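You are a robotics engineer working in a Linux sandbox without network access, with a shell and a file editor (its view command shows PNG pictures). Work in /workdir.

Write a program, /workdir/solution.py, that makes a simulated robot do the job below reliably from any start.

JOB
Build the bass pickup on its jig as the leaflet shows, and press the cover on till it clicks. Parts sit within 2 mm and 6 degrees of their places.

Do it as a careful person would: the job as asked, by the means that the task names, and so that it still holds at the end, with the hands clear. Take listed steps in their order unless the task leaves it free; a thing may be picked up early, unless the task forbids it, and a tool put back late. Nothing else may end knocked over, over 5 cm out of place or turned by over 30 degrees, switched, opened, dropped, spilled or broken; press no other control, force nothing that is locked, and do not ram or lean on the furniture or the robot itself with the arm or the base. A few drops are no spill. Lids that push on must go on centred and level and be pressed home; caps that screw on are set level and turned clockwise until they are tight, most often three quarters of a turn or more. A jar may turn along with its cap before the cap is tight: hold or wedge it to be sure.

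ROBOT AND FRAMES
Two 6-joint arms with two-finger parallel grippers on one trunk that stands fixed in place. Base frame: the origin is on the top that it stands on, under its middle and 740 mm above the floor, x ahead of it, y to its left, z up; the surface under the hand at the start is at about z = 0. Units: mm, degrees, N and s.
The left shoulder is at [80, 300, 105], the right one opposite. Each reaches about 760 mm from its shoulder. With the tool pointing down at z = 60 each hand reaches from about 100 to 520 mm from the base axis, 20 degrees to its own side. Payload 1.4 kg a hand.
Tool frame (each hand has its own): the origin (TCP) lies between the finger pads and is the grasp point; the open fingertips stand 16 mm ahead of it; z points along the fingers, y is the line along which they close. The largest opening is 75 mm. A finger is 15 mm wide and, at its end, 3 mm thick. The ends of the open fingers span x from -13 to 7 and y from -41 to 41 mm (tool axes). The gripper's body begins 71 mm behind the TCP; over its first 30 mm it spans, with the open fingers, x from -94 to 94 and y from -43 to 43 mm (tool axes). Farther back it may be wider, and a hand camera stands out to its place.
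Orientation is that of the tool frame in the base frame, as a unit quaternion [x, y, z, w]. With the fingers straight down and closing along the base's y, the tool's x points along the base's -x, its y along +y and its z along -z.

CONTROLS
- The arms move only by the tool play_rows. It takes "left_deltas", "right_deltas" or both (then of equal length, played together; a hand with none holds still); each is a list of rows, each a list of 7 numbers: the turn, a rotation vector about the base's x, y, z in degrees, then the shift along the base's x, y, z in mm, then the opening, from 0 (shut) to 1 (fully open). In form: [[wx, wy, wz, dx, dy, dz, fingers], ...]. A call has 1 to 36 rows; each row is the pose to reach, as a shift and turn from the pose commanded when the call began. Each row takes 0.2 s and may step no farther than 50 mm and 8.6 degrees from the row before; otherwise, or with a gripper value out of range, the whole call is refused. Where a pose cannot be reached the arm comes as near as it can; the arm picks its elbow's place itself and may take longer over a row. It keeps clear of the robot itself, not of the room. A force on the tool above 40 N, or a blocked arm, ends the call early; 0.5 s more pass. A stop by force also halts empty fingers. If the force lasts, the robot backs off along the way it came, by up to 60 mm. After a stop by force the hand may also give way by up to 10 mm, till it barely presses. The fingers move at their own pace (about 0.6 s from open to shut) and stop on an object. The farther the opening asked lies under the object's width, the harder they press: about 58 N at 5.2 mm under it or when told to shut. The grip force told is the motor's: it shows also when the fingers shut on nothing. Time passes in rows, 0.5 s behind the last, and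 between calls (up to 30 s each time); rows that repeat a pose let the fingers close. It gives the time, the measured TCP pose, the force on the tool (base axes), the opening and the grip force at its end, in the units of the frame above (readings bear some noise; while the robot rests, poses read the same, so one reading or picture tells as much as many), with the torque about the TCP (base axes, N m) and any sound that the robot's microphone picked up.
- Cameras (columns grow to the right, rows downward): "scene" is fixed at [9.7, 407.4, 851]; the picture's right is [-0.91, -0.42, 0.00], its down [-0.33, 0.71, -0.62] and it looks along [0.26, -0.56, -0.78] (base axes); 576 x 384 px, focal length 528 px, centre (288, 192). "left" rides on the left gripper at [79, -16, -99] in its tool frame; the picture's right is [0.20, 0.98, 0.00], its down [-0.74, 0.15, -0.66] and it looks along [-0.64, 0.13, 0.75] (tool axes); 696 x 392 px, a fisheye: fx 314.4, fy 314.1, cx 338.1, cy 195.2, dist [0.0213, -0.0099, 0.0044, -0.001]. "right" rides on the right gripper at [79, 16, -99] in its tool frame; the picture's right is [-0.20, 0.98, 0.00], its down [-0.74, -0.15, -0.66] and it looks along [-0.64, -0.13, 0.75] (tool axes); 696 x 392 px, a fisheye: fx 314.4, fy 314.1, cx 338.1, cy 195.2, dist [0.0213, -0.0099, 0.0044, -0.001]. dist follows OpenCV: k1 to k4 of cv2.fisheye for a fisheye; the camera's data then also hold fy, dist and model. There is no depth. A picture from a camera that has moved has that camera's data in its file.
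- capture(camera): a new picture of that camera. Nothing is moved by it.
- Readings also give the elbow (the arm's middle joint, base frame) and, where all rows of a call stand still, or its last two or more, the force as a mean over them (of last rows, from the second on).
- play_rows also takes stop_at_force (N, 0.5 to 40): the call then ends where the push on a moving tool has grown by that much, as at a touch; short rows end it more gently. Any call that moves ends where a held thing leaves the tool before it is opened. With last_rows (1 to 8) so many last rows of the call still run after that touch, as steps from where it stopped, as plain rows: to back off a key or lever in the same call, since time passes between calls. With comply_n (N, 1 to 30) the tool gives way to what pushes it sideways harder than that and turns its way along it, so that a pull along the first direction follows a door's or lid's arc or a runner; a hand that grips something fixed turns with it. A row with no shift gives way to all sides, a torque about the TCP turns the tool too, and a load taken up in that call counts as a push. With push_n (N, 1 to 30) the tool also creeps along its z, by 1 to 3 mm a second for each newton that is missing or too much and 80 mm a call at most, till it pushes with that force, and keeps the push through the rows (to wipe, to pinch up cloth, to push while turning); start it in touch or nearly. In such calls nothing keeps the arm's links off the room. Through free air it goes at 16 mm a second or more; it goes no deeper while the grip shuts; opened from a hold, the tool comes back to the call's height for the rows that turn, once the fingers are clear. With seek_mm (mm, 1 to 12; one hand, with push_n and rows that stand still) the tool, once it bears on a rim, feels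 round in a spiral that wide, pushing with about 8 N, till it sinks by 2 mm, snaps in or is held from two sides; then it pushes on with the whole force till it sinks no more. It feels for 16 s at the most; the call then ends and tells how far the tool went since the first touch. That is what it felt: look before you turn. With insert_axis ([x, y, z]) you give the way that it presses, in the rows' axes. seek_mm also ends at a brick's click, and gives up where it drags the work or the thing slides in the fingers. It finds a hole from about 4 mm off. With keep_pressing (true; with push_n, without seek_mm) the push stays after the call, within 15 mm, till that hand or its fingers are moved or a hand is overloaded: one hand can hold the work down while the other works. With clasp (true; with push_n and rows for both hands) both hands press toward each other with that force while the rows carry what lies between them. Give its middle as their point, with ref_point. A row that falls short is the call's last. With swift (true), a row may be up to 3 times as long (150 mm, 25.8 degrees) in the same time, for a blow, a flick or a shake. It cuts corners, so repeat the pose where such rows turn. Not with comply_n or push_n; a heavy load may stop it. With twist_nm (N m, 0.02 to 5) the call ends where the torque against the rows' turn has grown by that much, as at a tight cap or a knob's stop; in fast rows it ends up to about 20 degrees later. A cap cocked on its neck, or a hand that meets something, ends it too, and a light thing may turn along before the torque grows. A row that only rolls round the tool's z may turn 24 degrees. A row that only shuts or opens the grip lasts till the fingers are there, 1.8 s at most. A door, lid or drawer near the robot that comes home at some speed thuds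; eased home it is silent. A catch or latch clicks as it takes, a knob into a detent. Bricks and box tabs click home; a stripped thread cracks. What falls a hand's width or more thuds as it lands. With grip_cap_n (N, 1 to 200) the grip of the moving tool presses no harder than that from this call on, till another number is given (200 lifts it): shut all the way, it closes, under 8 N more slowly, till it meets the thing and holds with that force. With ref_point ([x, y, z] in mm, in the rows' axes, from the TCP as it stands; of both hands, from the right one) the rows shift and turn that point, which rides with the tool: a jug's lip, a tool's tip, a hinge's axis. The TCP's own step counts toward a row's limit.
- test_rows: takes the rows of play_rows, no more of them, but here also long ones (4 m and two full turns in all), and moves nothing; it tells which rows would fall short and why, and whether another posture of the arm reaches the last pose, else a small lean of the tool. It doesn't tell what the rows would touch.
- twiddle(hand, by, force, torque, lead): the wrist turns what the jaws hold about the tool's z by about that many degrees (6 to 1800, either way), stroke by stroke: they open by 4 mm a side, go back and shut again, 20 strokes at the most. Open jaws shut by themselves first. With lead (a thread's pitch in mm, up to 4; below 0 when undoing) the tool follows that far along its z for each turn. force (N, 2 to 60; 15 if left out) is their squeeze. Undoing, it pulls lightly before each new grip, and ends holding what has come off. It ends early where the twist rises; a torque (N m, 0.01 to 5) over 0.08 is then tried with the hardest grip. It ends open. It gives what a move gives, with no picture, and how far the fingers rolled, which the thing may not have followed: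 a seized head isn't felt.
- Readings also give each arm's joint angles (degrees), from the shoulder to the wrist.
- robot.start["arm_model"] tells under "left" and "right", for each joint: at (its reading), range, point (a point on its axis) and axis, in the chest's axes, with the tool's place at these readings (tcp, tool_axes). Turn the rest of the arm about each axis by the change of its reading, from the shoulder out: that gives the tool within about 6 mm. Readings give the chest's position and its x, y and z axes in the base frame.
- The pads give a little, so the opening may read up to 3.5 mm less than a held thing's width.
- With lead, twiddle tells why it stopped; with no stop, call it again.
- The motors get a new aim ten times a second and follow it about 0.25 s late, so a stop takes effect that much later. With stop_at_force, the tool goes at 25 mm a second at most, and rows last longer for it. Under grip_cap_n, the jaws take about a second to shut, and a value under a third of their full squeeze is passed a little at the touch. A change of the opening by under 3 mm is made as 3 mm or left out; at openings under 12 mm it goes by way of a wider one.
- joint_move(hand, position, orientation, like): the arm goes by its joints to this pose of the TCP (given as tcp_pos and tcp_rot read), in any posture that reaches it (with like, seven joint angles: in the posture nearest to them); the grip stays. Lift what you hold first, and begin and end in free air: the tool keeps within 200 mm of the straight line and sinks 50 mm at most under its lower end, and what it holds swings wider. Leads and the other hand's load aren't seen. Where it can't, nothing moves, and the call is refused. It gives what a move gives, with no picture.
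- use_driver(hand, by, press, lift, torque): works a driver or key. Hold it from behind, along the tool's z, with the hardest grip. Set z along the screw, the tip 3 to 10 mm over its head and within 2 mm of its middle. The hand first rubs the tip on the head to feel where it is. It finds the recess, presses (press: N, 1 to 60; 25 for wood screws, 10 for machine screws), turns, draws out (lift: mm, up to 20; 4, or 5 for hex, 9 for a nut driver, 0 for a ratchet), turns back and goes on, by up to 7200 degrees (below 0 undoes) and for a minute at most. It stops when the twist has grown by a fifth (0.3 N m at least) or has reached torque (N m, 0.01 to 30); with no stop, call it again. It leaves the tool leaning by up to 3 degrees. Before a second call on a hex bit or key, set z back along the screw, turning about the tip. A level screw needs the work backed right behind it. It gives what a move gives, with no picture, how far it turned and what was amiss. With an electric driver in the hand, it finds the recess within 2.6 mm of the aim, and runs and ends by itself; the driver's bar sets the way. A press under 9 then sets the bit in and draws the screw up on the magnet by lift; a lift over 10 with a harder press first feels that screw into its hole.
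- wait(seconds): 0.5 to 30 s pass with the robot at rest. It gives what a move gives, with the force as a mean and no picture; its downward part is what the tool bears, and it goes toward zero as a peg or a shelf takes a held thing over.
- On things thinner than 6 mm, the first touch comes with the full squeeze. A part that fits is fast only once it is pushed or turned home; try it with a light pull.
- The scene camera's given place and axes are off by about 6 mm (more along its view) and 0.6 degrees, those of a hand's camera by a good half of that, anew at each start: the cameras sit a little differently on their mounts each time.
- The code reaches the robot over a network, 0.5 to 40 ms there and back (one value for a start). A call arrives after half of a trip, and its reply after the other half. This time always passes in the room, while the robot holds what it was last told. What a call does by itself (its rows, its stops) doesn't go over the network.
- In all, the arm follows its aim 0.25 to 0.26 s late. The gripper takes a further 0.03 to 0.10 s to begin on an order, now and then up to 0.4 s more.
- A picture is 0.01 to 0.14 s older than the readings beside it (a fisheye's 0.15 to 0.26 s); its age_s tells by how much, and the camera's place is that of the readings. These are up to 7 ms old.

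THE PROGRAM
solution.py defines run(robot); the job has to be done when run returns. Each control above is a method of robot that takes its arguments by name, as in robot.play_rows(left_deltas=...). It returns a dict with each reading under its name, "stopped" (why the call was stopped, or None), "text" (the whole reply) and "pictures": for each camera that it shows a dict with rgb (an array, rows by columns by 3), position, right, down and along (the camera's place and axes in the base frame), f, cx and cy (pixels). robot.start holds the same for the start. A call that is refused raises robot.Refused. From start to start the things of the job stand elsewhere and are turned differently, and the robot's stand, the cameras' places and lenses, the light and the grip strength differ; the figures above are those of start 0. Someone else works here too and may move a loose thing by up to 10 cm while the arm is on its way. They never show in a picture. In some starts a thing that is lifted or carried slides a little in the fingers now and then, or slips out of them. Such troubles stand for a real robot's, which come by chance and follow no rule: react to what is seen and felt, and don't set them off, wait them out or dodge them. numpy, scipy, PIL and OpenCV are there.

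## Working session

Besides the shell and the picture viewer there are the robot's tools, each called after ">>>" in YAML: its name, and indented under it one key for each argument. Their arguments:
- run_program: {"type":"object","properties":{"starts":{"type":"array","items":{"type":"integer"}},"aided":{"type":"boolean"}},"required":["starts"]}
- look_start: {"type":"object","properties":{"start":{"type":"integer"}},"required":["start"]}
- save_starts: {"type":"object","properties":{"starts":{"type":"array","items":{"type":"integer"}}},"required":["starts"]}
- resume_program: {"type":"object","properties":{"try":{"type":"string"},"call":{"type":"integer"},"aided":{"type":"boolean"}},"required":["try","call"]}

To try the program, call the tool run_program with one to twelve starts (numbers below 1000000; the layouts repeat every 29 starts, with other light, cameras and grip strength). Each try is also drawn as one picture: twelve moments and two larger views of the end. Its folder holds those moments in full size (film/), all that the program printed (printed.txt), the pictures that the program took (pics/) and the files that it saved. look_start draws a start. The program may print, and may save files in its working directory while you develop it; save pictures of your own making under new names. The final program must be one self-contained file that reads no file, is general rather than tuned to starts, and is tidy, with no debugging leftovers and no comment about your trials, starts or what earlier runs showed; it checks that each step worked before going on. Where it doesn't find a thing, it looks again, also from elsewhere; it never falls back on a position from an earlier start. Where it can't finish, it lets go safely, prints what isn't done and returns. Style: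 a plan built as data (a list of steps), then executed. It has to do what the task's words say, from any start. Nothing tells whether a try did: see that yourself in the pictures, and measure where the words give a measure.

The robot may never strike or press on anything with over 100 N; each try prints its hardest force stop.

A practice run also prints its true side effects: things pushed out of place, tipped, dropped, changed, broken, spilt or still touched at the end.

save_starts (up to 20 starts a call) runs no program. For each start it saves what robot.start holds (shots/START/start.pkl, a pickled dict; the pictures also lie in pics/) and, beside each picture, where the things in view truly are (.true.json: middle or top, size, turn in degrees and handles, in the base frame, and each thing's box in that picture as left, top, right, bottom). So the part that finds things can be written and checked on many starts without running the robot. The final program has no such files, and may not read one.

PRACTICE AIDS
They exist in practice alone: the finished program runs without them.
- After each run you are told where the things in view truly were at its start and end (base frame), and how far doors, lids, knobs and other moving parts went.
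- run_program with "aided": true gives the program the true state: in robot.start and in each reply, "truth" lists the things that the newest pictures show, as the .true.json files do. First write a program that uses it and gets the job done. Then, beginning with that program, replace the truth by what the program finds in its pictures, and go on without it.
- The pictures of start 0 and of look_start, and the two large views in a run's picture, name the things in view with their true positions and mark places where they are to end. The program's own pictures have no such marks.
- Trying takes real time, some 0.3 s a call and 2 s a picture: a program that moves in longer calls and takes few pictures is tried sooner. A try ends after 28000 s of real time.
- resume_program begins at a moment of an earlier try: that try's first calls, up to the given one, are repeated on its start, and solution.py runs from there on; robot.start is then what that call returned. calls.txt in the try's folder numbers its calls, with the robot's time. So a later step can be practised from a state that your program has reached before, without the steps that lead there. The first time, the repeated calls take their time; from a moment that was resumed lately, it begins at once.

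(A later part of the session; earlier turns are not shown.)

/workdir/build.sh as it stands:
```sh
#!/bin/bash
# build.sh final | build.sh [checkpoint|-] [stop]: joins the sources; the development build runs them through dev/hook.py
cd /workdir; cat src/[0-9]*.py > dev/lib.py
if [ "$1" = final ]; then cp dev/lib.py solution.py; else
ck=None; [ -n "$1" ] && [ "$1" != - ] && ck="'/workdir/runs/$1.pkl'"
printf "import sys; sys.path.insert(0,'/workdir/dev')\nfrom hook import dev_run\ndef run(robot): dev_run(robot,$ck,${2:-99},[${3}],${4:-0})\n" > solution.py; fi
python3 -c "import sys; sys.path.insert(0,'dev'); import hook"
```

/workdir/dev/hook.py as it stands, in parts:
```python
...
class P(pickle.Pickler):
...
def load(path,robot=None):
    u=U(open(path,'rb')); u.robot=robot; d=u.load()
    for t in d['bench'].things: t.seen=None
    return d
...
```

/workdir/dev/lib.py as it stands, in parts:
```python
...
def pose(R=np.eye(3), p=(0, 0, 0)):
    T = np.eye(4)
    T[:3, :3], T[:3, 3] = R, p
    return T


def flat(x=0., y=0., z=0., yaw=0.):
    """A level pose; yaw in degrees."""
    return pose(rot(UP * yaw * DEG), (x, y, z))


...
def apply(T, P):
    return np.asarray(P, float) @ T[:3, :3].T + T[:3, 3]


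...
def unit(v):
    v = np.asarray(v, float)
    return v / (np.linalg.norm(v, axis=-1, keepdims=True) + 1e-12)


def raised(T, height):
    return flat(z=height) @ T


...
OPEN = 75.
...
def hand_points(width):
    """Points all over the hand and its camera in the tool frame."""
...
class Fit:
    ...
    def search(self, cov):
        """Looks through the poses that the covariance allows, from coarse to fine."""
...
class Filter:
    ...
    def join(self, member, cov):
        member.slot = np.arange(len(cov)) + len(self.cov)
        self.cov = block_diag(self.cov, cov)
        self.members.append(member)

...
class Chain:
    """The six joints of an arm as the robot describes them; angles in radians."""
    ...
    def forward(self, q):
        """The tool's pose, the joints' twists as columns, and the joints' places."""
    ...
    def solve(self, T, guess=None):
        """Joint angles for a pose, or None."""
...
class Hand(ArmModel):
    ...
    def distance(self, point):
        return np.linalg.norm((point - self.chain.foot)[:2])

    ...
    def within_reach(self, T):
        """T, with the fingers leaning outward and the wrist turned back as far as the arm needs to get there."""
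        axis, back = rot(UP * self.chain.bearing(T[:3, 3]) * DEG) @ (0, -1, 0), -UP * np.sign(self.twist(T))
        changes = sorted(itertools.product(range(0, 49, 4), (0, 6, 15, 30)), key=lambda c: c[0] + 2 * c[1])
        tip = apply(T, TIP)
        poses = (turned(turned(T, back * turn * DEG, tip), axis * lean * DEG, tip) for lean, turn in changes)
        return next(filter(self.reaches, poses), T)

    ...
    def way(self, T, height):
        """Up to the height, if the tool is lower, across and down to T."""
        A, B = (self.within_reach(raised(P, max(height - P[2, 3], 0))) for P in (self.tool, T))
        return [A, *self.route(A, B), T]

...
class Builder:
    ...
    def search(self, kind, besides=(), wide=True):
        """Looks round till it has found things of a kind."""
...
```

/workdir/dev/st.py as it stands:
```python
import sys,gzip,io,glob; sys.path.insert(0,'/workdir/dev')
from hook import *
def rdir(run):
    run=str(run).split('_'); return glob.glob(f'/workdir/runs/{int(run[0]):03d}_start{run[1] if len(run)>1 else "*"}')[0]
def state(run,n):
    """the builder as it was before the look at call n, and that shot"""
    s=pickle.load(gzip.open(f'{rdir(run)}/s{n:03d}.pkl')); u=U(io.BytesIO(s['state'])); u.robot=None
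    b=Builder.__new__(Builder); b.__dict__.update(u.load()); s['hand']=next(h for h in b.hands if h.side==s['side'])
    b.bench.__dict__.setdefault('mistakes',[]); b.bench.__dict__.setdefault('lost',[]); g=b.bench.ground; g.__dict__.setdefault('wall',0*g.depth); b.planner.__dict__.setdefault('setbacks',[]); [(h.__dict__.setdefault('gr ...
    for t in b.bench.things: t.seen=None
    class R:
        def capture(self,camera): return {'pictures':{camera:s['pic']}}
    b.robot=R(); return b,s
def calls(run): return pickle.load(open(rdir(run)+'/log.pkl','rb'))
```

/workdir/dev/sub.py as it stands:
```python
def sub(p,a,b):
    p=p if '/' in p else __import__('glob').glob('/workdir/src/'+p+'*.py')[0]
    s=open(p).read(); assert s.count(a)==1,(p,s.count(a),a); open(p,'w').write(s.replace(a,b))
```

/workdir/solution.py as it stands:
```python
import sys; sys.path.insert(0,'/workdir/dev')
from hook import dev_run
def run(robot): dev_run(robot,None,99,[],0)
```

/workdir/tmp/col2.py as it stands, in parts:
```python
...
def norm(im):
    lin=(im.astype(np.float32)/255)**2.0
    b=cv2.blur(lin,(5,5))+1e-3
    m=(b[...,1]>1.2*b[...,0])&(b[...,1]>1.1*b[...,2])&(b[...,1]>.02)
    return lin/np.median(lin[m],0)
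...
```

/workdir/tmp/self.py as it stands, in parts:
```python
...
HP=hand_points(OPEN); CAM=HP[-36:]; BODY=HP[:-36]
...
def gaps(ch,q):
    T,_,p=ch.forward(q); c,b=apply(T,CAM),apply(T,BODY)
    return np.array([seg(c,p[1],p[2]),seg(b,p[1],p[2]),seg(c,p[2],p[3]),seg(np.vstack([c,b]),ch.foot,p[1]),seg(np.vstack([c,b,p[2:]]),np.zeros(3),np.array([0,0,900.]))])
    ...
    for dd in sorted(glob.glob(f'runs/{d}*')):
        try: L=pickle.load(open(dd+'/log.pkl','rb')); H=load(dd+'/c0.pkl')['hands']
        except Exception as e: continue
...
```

>>> run_program:
  starts: [105,107,104]
  aided: true

```text
start 105: the program ran to its end; ended at 712 s after 642 calls; force stops 0; side effects: none; picture: runs/031_start105/film.png
truly, at the start (base frame, mm): brass base plate middle [247.0, 212.0, 19.0], turned 120.0 degrees; alnico bar middle [336.0, 141.0, 8.0], turned -98.0 degrees; wound coil middle [126.0, -139.0, 6.0], turned -75.0 degrees; wound coil middle [386.0, -222.0, 6.0], turned 33.0 degrees; pole piece middle [374.0, -299.0, 11.0], turned -176.0 degrees; pole piece middle [400.0, 55.0, 11.0], turned 167.0 degrees; pole piece middle [257.0, -71.0, 11.0], turned 105.0 degrees; pickup cover middle [424.0, -1.0, 11.0], turned -174.0 degrees; knurled post nut middle [398.0, -385.0, 5.0], turned 90.0 degrees; knurled post nut middle [458.0, -385.0, 5.0], turned 90.0 degrees; brass saddle middle [318.0, -385.0, 8.0], turned -79.0 degrees; bridge bar middle [438.0, -445.0, 5.0], turned -90.0 degrees; brass saddle middle [258.0, -385.0, 8.0], turned -99.0 degrees; brass saddle middle [318.0, -445.0, 8.0], turned -94.0 degrees; brass saddle middle [258.0, -445.0, 8.0], turned -84.0 degrees; pickup leaflet middle [639.0, -31.0, 133.0], turned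 -93.0 degrees
truly, at the end (base frame, mm): brass base plate middle [328.0, -50.0, 29.0], turned 90.0 degrees; alnico bar middle [327.0, -50.0, 26.0], turned 90.0 degrees; wound coil middle [343.0, -50.0, 35.0], turned -90.0 degrees; wound coil middle [313.0, -50.0, 35.0], turned 90.0 degrees; pole piece middle [343.0, -59.0, 34.0], turned -85.0 degrees; pole piece middle [313.0, -60.0, 34.0], turned 38.0 degrees; pole piece middle [343.0, -21.0, 34.0], turned -3.0 degrees; pole piece middle [343.0, -78.0, 34.0], turned 47.0 degrees; pole piece middle [313.0, -79.0, 34.0], turned 96.0 degrees; pole piece middle [313.0, -22.0, 34.0], turned -176.0 degrees; pole piece middle [313.0, -41.0, 34.0], turned 130.0 degrees; pickup cover middle [328.0, -50.0, 33.0], turned -90.0 degrees; brass saddle middle [258.0, -445.0, 8.0], turned -84.0 degrees; brass saddle middle [258.0, -385.0, 8.0], turned -99.0 degrees; brass saddle middle [318.0, -445.0, 8.0], turned -94.0 degrees; brass saddle middle [318.0, -385.0, 8.0], turned -79.0 degrees
642 The pickup is built and its cover has clicked.

start 107: the program ran to its end; ended at 670 s after 595 calls; force stops 0; side effects: none; picture: runs/031_start107/film.png
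truly, at the start (base frame, mm): brass base plate middle [245.0, 461.0, 26.0], turned -82.0 degrees; alnico bar middle [308.0, 435.0, 18.0], turned -90.0 degrees; wound coil middle [461.0, 287.0, 6.0], turned -75.0 degrees; wound coil middle [377.0, 14.0, 6.0], turned -32.0 degrees; pole piece middle [371.0, 350.0, 11.0], turned 130.0 degrees; pole piece middle [275.0, 150.0, 11.0], turned 148.0 degrees; pole piece middle [198.0, 357.0, 11.0], turned 109.0 degrees; pole piece middle [125.0, 122.0, 11.0], turned -80.0 degrees; pole piece middle [160.0, 305.0, 11.0], turned 37.0 degrees; pole piece middle [75.0, 61.0, 11.0], turned -5.0 degrees; pole piece middle [266.0, 321.0, 20.0], turned -144.0 degrees; pole piece middle [121.0, 203.0, 11.0], turned -29.0 degrees; pickup cover middle [358.0, 151.0, 11.0], turned 43.0 degrees; red bass body middle [333.0, -424.0, 32.0], turned -90.0 degrees; bridge leaflet middle [592.0, -280.0, 133.0], turned -90.0 degrees; bridge bar middle [388.0, -145.0, 5.0], turned -90.0 degrees
truly, at the end (base frame, mm): brass base plate middle [278.0, 250.0, 29.0], turned -90.0 degrees; wound coil middle [263.0, 250.0, 35.0], turned -90.0 degrees; wound coil middle [293.0, 250.0, 35.0], turned -90.0 degrees; pole piece middle [293.0, 222.0, 34.0], turned 97.0 degrees; pole piece middle [263.0, 222.0, 34.0], turned 174.0 degrees; pole piece middle [263.0, 279.0, 34.0], turned 29.0 degrees; pole piece middle [293.0, 260.0, 34.0], turned -18.0 degrees; pole piece middle [263.0, 259.0, 34.0], turned -38.0 degrees; pole piece middle [294.0, 279.0, 34.0], turned 46.0 degrees; pole piece middle [263.0, 241.0, 34.0], turned -169.0 degrees; pole piece middle [293.0, 241.0, 34.0], turned -49.0 degrees; pickup cover middle [278.0, 250.0, 33.0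], turned -91.0 degrees; red bass body middle [333.0, -424.0, 32.0], turned -90.0 degrees; bridge bar middle [388.0, -145.0, 5.0], turned -90.0 degrees; brass saddle middle [208.0, -85.0, 8.0], turned -99.0 degrees; brass saddle middle [268.0, -85.0, 8.0], turned -79.0 degrees
595 The pickup is built and its cover has clicked.

start 104: the program ran to its end; ended at 712 s after 605 calls; force stops 0; side effects: none; picture: runs/031_start104/film.png
truly, at the start (base frame, mm): brass base plate middle [312.0, 389.0, 9.0], turned -101.0 degrees; alnico bar middle [234.0, 397.0, 8.0], turned -87.0 degrees; wound coil middle [156.0, 100.0, 6.0], turned 15.0 degrees; wound coil middle [306.0, 45.0, 6.0], turned -21.0 degrees; pole piece middle [128.0, 268.0, 11.0], turned 163.0 degrees; pole piece middle [392.0, -6.0, 11.0], turned 178.0 degrees; pole piece middle [301.0, -19.0, 11.0], turned 160.0 degrees; pole piece middle [131.0, 159.0, 11.0], turned -38.0 degrees; pole piece middle [391.0, 101.0, 11.0], turned 90.0 degrees; pole piece middle [237.0, 293.0, 5.0], turned -177.0 degrees; pole piece middle [26.0, 104.0, 11.0], turned -57.0 degrees; pole piece middle [116.0, 28.0, 11.0], turned 71.0 degrees; pickup cover middle [329.0, 227.0, 11.0], turned 26.0 degrees; bridge leaflet middle [542.0, -330.0, 133.0], turned -90.0 degrees; bridge bar middle [338.0, -195.0, 5.0], turned -90.0 degrees; pickup leaflet middle [542.0, 200.0, 133.0], turned -90.0 degrees
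truly, at the end (base frame, mm): brass base plate middle [228.0, 200.0, 29.0], turned 90.0 degrees; wound coil middle [243.0, 201.0, 35.0], turned 90.0 degrees; wound coil middle [213.0, 201.0, 35.0], turned -90.0 degrees; pole piece middle [243.0, 191.0, 34.0], turned 73.0 degrees; pole piece middle [213.0, 210.0, 34.0], turned -124.0 degrees; pole piece middle [213.0, 191.0, 34.0], turned 171.0 degrees; pole piece middle [243.0, 172.0, 34.0], turned -38.0 degrees; pole piece middle [243.0, 210.0, 34.0], turned 144.0 degrees; pole piece middle [213.0, 229.0, 34.0], turned 43.0 degrees; pole piece middle [213.0, 172.0, 34.0], turned -54.0 degrees; pole piece middle [243.0, 229.0, 34.0], turned 126.0 degrees; pickup cover middle [228.0, 200.0, 33.0], turned -90.0 degrees; red bass body middle [283.0, -474.0, 32.0], turned -90.0 degrees; bridge bar middle [338.0, -195.0, 5.0], turned -90.0 degrees; brass saddle middle [158.0, -135.0, 8.0], turned -99.0 degrees; brass saddle middle [218.0, -135.0, 8.0], turned -79.0 degrees
605 The pickup is built and its cover has clicked.
```

```bash
cd /workdir; python3 dev/rep.py 31; python3 tmp/self.py 031
```

```text
031_start104  [36] poL172t90~ [76] baL261+ baL192+ coL225+ coL356+ [222] poL161+ poL74^+ poL385+ poL283+ poL206+ poL402+ poL452+ poL313t90~ poL300+ [554] coL276+ snap@13.6 DONE 605c 795s
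031_start105  [38] poR377~ [71] baL208t9+ baL319~ baL301+ coR329+ coR175+ [259] poR300+ poR353+ poR305+ poR270+ poR489+ poR288+ poR307+ poR103+ [581] coR468+ snap@18.8 DONE 642c 743s
031_start107  [36] poL198~ [72] baL239+ baL275+ coL392+ coL419+ [229] poL254+ poL296+ poL91 <308 left arm stopped arm was blocked (arm near r> poL91^+ poL141+ poL306+ poL109+ poL185+ poL237+ [543] coL324+ snap@22.8 DONE 595c 791s
031_start107 308 BLOCK [ 60.5  58.6 125.3  58.6 262.2] [ 15.7 -29.2 134.8  72.8  90.6 -35.5] [177.6, 295.3, 86.5]
ok 1334
[[  8.   40.1  93.1  40.1  22.7]
 [  8.5  42.4  95.1  40.8  22.9]
 [ 12.4  45.2  96.3  44.4  24.3]
 [ 43.   69.4  99.2  47.8  54.4]
 [ 71.  119.9 114.3  90.2 157.4]
 [145.2 196.  141.4 144.6 251.6]]
short 3
[[ 15.2  48.8 101.1  46.4 252.5]
 [ 15.2  48.8 101.1  46.4 252.5]
 [ 15.2  48.8 101.1  46.4 252.6]
 [ 15.2  48.8 101.1  46.4 252.6]
 [ 15.3  48.9 101.2  46.4 252.9]
 [ 15.4  49.2 101.4  46.6 254.2]]
```

```bash
cd /workdir; cat > tmp/l.py <<'E'
import sys; sys.path.insert(0,'dev'); sys.path.insert(0,'tmp')
from self import *
def show(run,ck,n):
    L=calls(run); b=load(f'{rdir(run)}/c{ck}.pkl'); side='left' if 'left_deltas' in L[n-1][1] else 'right'; h=b['hands'][side=='right']
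    for k in range(ck+1,n):
        print(k,L[k-1][0],L[k-1][2]['text'][:100] if L[k-1][0]=='test_rows' else '')
    rows=np.array(L[n-1][1][side+'_deltas']); q=h.q
    for r in rows:
        T=pose(rot(r[:3]*DEG)@h.aim[:3,:3],h.aim[:3,3]+r[3:6]); q=h.chain.solve(T,q); print(T[:3,3],q/DEG,gaps(h.chain,q)[:4])
    print(L[n-1][2]['stopped'][:30],L[n-1][2][side+'_tcp_pos'],L[n-1][2][side+'_joint angles'],L[n-1][2][side+'_ft_force'],L[n-1][2]['time'])
import re
for run,n in(('31_107',308),('29_46',224),('19_17',235)):
    ck=max(c for c in (int(re.search(r'c(\d+)\.pkl',p)[1]) for p in glob.glob(rdir(run)+'/c*.pkl')) if c<n)
    show(run,ck,n)
E
python3 tmp/l.py; awk '$1>=305 && $1<=322' runs/031_start107/dev.txt | cut -c1-150; grep -A1 "^307 \|^308 " runs/031_start107/calls.txt | head -4
```

```text
305 test_rows left hand would fall short: row 3, 4 (row 3: the arm would meet the robot's body; short by 6.0 mm an
306 test_rows every row is in reach
307 test_rows every row is in reach
[261.6 240.3  84.2] [ 16.4  -5.2 118.5  64.4  90.4   1.9] [ 83.9 176.1 133.1 114.3]
[253.1 245.8  84.3] [ 16.5  -7.3 120.4  64.7  90.4  -2.3] [ 77.  167.6 132.5 107.1]
[244.6 251.3  84.3] [ 16.6  -9.5 122.2  65.2  90.4  -6.4] [ 69.4 157.2 131.6  99.4]
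[236.1 256.8  84.4] [ 16.7 -11.7 124.   65.7  90.5 -10.4] [ 60.3 146.  131.1  90.2]
[227.6 262.3  84.6] [ 16.8 -14.  125.8  66.3  90.5 -14.3] [ 53.7 133.9 130.1  82.8]
[210.6 273.4  84.8] [ 16.9 -18.9 129.2  67.9  90.6 -21.9] [ 50.  108.2 127.8  74.7]
[193.6 284.4  85.1] [ 16.7 -24.  132.3  70.   90.8 -28.9] [ 54.7  82.2 126.3  75.4]
[176.6 295.5  85.4] [ 16.1 -29.3 135.1  72.7  90.9 -35.2] [ 59.8  57.7 125.2  57.7]
[159.5 306.7  85.7] [ 14.7 -34.7 137.5  75.7  91.  -40.6] [ 66.2  35.2 124.   35.2]
[159.5 306.6  70.1] [ 14.7 -34.6 141.   72.2  91.  -40.6] [ 61.5  31.8 130.3  31.8]
[159.5 306.6  70.1] [ 14.7 -34.6 141.   72.2  91.  -40.6] [ 61.5  31.8 130.3  31.8]
stopped in row 10 (left hand): [177.6, 295.3, 86.5] [15.7, -29.2, 0.0, 134.8, 72.8, 90.6, -35.5] [-0.2, -0.4, -1.3] 341.2
222 test_rows every row is in reach
223 test_rows every row is in reach
[241.9 169.2  84.8] [ 34.1  -0.7 114.4  65.7  88.9   4.4] [ 93.9 187.9 130.7 128.9]
[226.2 183.6  84.8] [ 31.4  -1.9 116.4  68.6  87.3   6.8] [ 80.  170.5 124.9 118.8]
[210.4 198.   84.9] [ 28.3  -3.2 118.6  71.3  85.8   8.7] [ 67.1 149.9 119.2 108.9]
[194.7 212.3  85. ] [ 24.5  -4.5 121.2  73.8  84.4  10.3] [ 55.5 126.3 113.7 101.6]
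[179.1 226.7  85.1] [ 19.9  -5.8 123.9  76.2  83.1  11.3] [ 45.1 103.  108.4  97. ]
[163.4 241.1  85.3] [ 14.4  -7.  126.8  78.4  82.2  12. ] [ 35.7  80.4 103.3  78.5]
[155.6 248.3  85.4] [ 11.   -7.7 128.4  79.5  81.8  12.1] [ 31.3  69.3 100.8  66.8]
[147.8 255.5  85.5] [  7.3  -8.2 129.9  80.6  81.7  12.1] [27.  58.7 98.3 55.3]
[140.  262.7  85.6] [  2.9  -8.8 131.4  81.6  81.6  12. ] [22.9 48.3 95.9 43.9]
[132.2 269.9  85.7] [ -1.9  -9.2 133.   82.5  81.8  11.7] [18.8 38.9 93.6 33.1]
[133.  269.5  67.8] [ -0.8  -3.5 134.6  78.7  82.5  13.4] [ 18.2  47.7 102.9  36.1]
[133.  269.5  67.8] [ -0.8  -3.5 134.6  78.7  82.5  13.4] [ 18.2  47.7 102.9  36.1]
stopped in row 10 (left hand): [146.2, 258.3, 84.5] [5.8, -8.2, 0.0, 130.5, 80.5, 81.8, 12.0] [-0.2, 0.1, -0.4] 262.7
233 test_rows every row is in reach
234 test_rows every row is in reach
[209.5 168.9  84.3] [ 41.4  -5.9 119.4  66.3  88.5  -6.4] [ 76.7 166.2 129.6 110.4]
[203.  177.3  84.2] [ 39.7  -5.7 119.8  68.3  87.9  -3.9] [ 72.  160.1 125.6 107.8]
[196.5 185.7  84.2] [ 37.7  -5.6 120.3  70.1  87.2  -1.6] [ 67.8 152.6 121.8 105.9]
[190.  194.2  84.2] [ 35.6  -5.5 121.   71.9  86.5   0.5] [ 62.5 143.3 118.3 103.1]
[183.5 202.6  84.3] [ 33.2  -5.5 121.8  73.5  85.8   2.5] [ 57.2 130.9 114.9 101.2]
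[177.  210.9  84.3] [ 30.5  -5.5 122.8  75.1  85.1   4.3] [ 52.7 118.5 111.3  99. ]
[170.5 219.3  84.4] [ 27.5  -5.5 123.8  76.5  84.5   6. ] [ 46.6 106.3 107.8  97.4]
[164.1 227.7  84.5] [ 24.2  -5.5 125.   77.9  83.9   7.5] [ 40.8  94.1 104.6  92.5]
[157.7 236.   84.6] [ 20.5  -5.5 126.3  79.2  83.5   8.8] [ 35.7  82.3 101.6  79.9]
[151.3 244.4  84.7] [ 16.3  -5.5 127.6  80.3  83.   10.1] [31.3 70.5 98.9 67.5]
[144.8 252.7  84.8] [ 11.7  -5.4 129.   81.4  82.8  11.1] [27.6 59.4 96.4 55.6]
[138.5 261.   84.9] [  6.1  -5.4 130.5  82.4  82.7  12.1] [24.4 48.7 94.2 43.8]
[132.1 269.3  85.1] [  0.1  -5.2 131.9  83.3  82.8  12.9] [21.8 39.1 91.6 33. ]
[132.  269.3  68.1] [  0.1  -3.4 134.6  78.9  82.8  12.9] [ 17.2  47.7 102.6  36. ]
[132.  269.3  68.1] [  0.1  -3.4 134.6  78.9  82.8  12.9] [ 17.2  47.7 102.6  36. ]
stopped in row 14 (left hand): [142.6, 258.6, 83.9] [8.4, -5.5, 0.0, 129.9, 81.6, 83.1, 12.0] [0.2, -0.3, -0.1] 273.9
305   TEST 4 row 3, 4 (row 3: the arm would meet the robot's body; short by 6.0 mm and 3.0 degrees; no 
307 TAKE pole piece [151. 305.  11.] t0 left r91 grip [ 0.  0. 30.] [  0.   0. -44.] 22.5
308   HEARD None STOP stopped in row 10 (left hand): the arm was blocked (arm near the robot's body); the commanded pose is now the measured one [np.f
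308 PRINT Trying again: the left arm stopped (stopped in row 10 (left hand): the arm was blocked (arm near the robot's body); the commanded pose is no
308 RECOVER t341.2
309   TEST 3 row 2, 3 (row 2: the arm would meet the robot's body; short by 22.0 mm and 22.0 degrees; n
310   TEST 3 row 2, 3 (row 2: the arm would meet the robot's body; short by 27.0 mm and 29.0 degrees; n
311   TEST 3 row 2, 3 (row 2: the arm would meet the robot's body; short by 7.0 mm and 2.0 degrees; no 
312   TEST 3 row 2, 3 (row 2: the arm would meet the robot's body; short by 3.0 mm and 5.0 degrees; no 
316   look l 0.6s co94 co100 po96 ji94 ra100 ba52? co100 po90 st97 po84
317   TEST 3 row 2, 3 (row 2: the arm would meet the robot's body; short by 17.0 mm and 13.0 degrees; n
318   TEST 3 row 2, 3 (row 2: the arm would meet the robot's body; short by 34.0 mm and 28.0 degrees; n
319   TEST 3 row 1, 2, 3 (row 1: the arm would meet the robot's body; short by 15.0 mm and 29.0 degrees
320   TEST 3 row 2, 3 (row 2: the arm would meet the robot's body; short by 42.0 mm and 44.0 degrees; n
321   TEST 3 row 1, 2, 3 (row 1: the arm would meet the robot's body; short by 11.0 mm and 27.0 degrees
322   TEST 3 row 2, 3 (row 2: the arm would meet the robot's body; short by 36.0 mm and 31.0 degrees; n
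307 338.7 s test_rows
308 341.2 s play_rows
309 341.3 s test_rows
```

```bash
cd /workdir; cat > tmp/l2.py <<'E'
import sys; sys.path.insert(0,'dev'); sys.path.insert(0,'tmp')
from self import *
B=HP[HP[:,0]<20]
def rad(h,T): return np.linalg.norm((apply(T,B)-h.chain.foot)[:,:2],axis=1).min()
import re
for run,n in(('31_107',308),('29_46',224),('19_17',235)):
    ck=max(c for c in (int(re.search(r'c(\d+)\.pkl',p)[1]) for p in glob.glob(rdir(run)+'/c*.pkl')) if c<n)
    L=calls(run); h=load(f'{rdir(run)}/c{ck}.pkl')['hands'][0]
    print(run,[round(rad(h,pose(rot(np.array(r[:3])*DEG)@h.aim[:3,:3],h.aim[:3,3]+r[3:6]))) for r in L[n-1][1]['left_deltas']][-6:])
out=[]
for dd in sorted(glob.glob('runs/029*')+glob.glob('runs/031*')):
    L=pickle.load(open(dd+'/log.pkl','rb')); H=load(dd+'/c0.pkl')['hands']
    for n,(name,kw,r) in enumerate(L,1):
        if name!='play_rows': continue
        h=H[0] if 'left_deltas' in kw else H[1]; T=h.chain.forward(np.array(r[h.side+'_joint angles'])[Chain.JOINTS]*DEG)[0]
        if rad(h,T)<75: out.append((dd[5:].replace('_start','_'),n,round(rad(h,T)),round(T[2,3]),'S'*("robot's body" in r['text'])))
print(len(out)); print(' '.join(f'{a}:{n}:{r}@{z}{s}' for a,n,r,z,s in out))
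E
python3 tmp/l2.py
```

```text
31_107 [120, 96, 72, 49, 49, 49]
29_46 [81, 70, 59, 48, 48, 48]
19_17 [82, 70, 59, 48, 48, 48]
47
029_46:224:67@84S 029_46:232:67@84 029_46:233:68@93 029_46:241:62@88S 029_46:242:60@88S 029_46:243:58@84S 029_46:245:50@51 029_46:246:48@47 029_46:247:49@41 029_46:248:49@40 029_46:249:48@33 029_46:251:48@33 029_46:252:47@56 029_46:255:54@77S 031_104:261:52@68 031_104:263:53@49 031_104:264:52@46 031_104:265:53@40 031_104:266:53@39 031_104:267:52@32 031_104:268:51@32 031_104:269:52@31 031_104:271:52@31 031_104:272:52@54 031_104:275:60@83S 031_104:276:59@84S 031_105:523:65@94 031_107:308:73@86S 031_107:314:73@86 031_107:326:68@83S 031_107:327:58@67 031_107:329:61@47 031_107:330:61@44 031_107:331:61@39 031_107:332:61@37 031_107:333:61@30 031_107:335:61@30 031_107:336:58@54 031_107:437:63@70 031_107:439:64@52 031_107:440:65@49 031_107:441:64@47 031_107:442:64@42 031_107:443:65@34 031_107:444:65@32 031_107:446:65@31 031_107:447:65@54
```

```bash
cd /workdir; cat > tmp/e.py <<'E'
import sys; sys.path.insert(0,'/workdir/dev')
from sub import sub
sub('60','''    def route(self, A, B):
''','''    def off_shoulder(self, T):
        """T, moved outward if the fingers would come close to the arm's own shoulder."""
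        points = hand_points(OPEN)
        nearest = min(map(self.distance, apply(T, points[points[:, 0] < 20])))
        return flat(*unit((T[:3, 3] - self.chain.foot)[:2]) * max(70 - nearest, 0)) @ T

    def route(self, A, B):
''')
sub('60','''        A, B = (self.within_reach(raised(P, max(height - P[2, 3], 0))) for P in (self.tool, T))
''','''        A, B = (self.within_reach(self.off_shoulder(raised(P, max(height - P[2, 3], 0)))) for P in (self.tool, T))
''')
sub('60','''        poses = self.way(T, height)
        for leg''','''        T = self.off_shoulder(T)
        poses = self.way(T, height)
        for leg''')
sub('60','''        return np.linalg.norm((point - self.chain.foot)[:2])
''','''        return np.linalg.norm((point - self.chain.foot)[..., :2], axis=-1)
''')
sub('60',"min(map(self.distance, apply(T, points[points[:, 0] < 20])))","self.distance(apply(T, points[points[:, 0] < 20])).min()")
E
python3 tmp/e.py; ./build.sh - 99; awk '$1>=60 && $1<=110' runs/029_start28/dev.txt | cut -c1-170
```

```text
61   look l 0.3s *ba73 ji93 co100 ra100 co100 po96 po89 po93 po100 po100 po93
64   lower [0 0] 0.7,0.3,14.0/-3 -0.1,0.4,10.4/-4 F -0.7
65   look l 0.3s *ba72 ji97 co100 ra100 co100 po98 po87 po94 po86 po100 po96
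77   lower [0 0] -0.4,0.5,7.8/-5 -0.3,0.3,7.7/-5 -0.1,0.7,6.5/-5 -0.1,0.8,6.1/-5 -0.6,0.3,6.2/-5 0.1,0.4,7.8/-3 0.1,0.3,6.2/-3 0.7,-0.5,6.0/-2 0.1,-1.1,4.5/0 0.1,-1.2,1.0
81   look l 0.3s ba80 ji95 co100 ra100 co100 po98 po93 po96 po100 po100 po88
81   SEATED True 0.8 [ 0.4  0.4  0.2  0.3 -0.1  0. ] [([328.0, -50.0, 29.0], 90.0, 0)]
81 STEP 3 fit ('bar',) t103.4
83 TAKE bar [355. 139.  18.] t1 left r336 grip [ 3. -0. 18.] [ 16.  -0. 179.] 31.7
85   look l 0.3s ba92 ba95 ji92 st83 co97 co100 co97
96   look l 0.3s ba89 ji92 st91 co99 co98 co89 po88
99   look l 0.3s *ba88 ji95 st92 co98 co99 co86 po96
99   held w 18.2 [ 0.   0.2  4.1 -0.1  0.4  0. ]
99 PRINT Trying again: the bar can't be set down as it is held.
99 RECOVER t119.9
100 PUT bar on [220.  40.]
102   look l 0.5s ba94 *ba95 ji93 st95 co87 co100 ra98 co100 po97 po93 po100 po95
```

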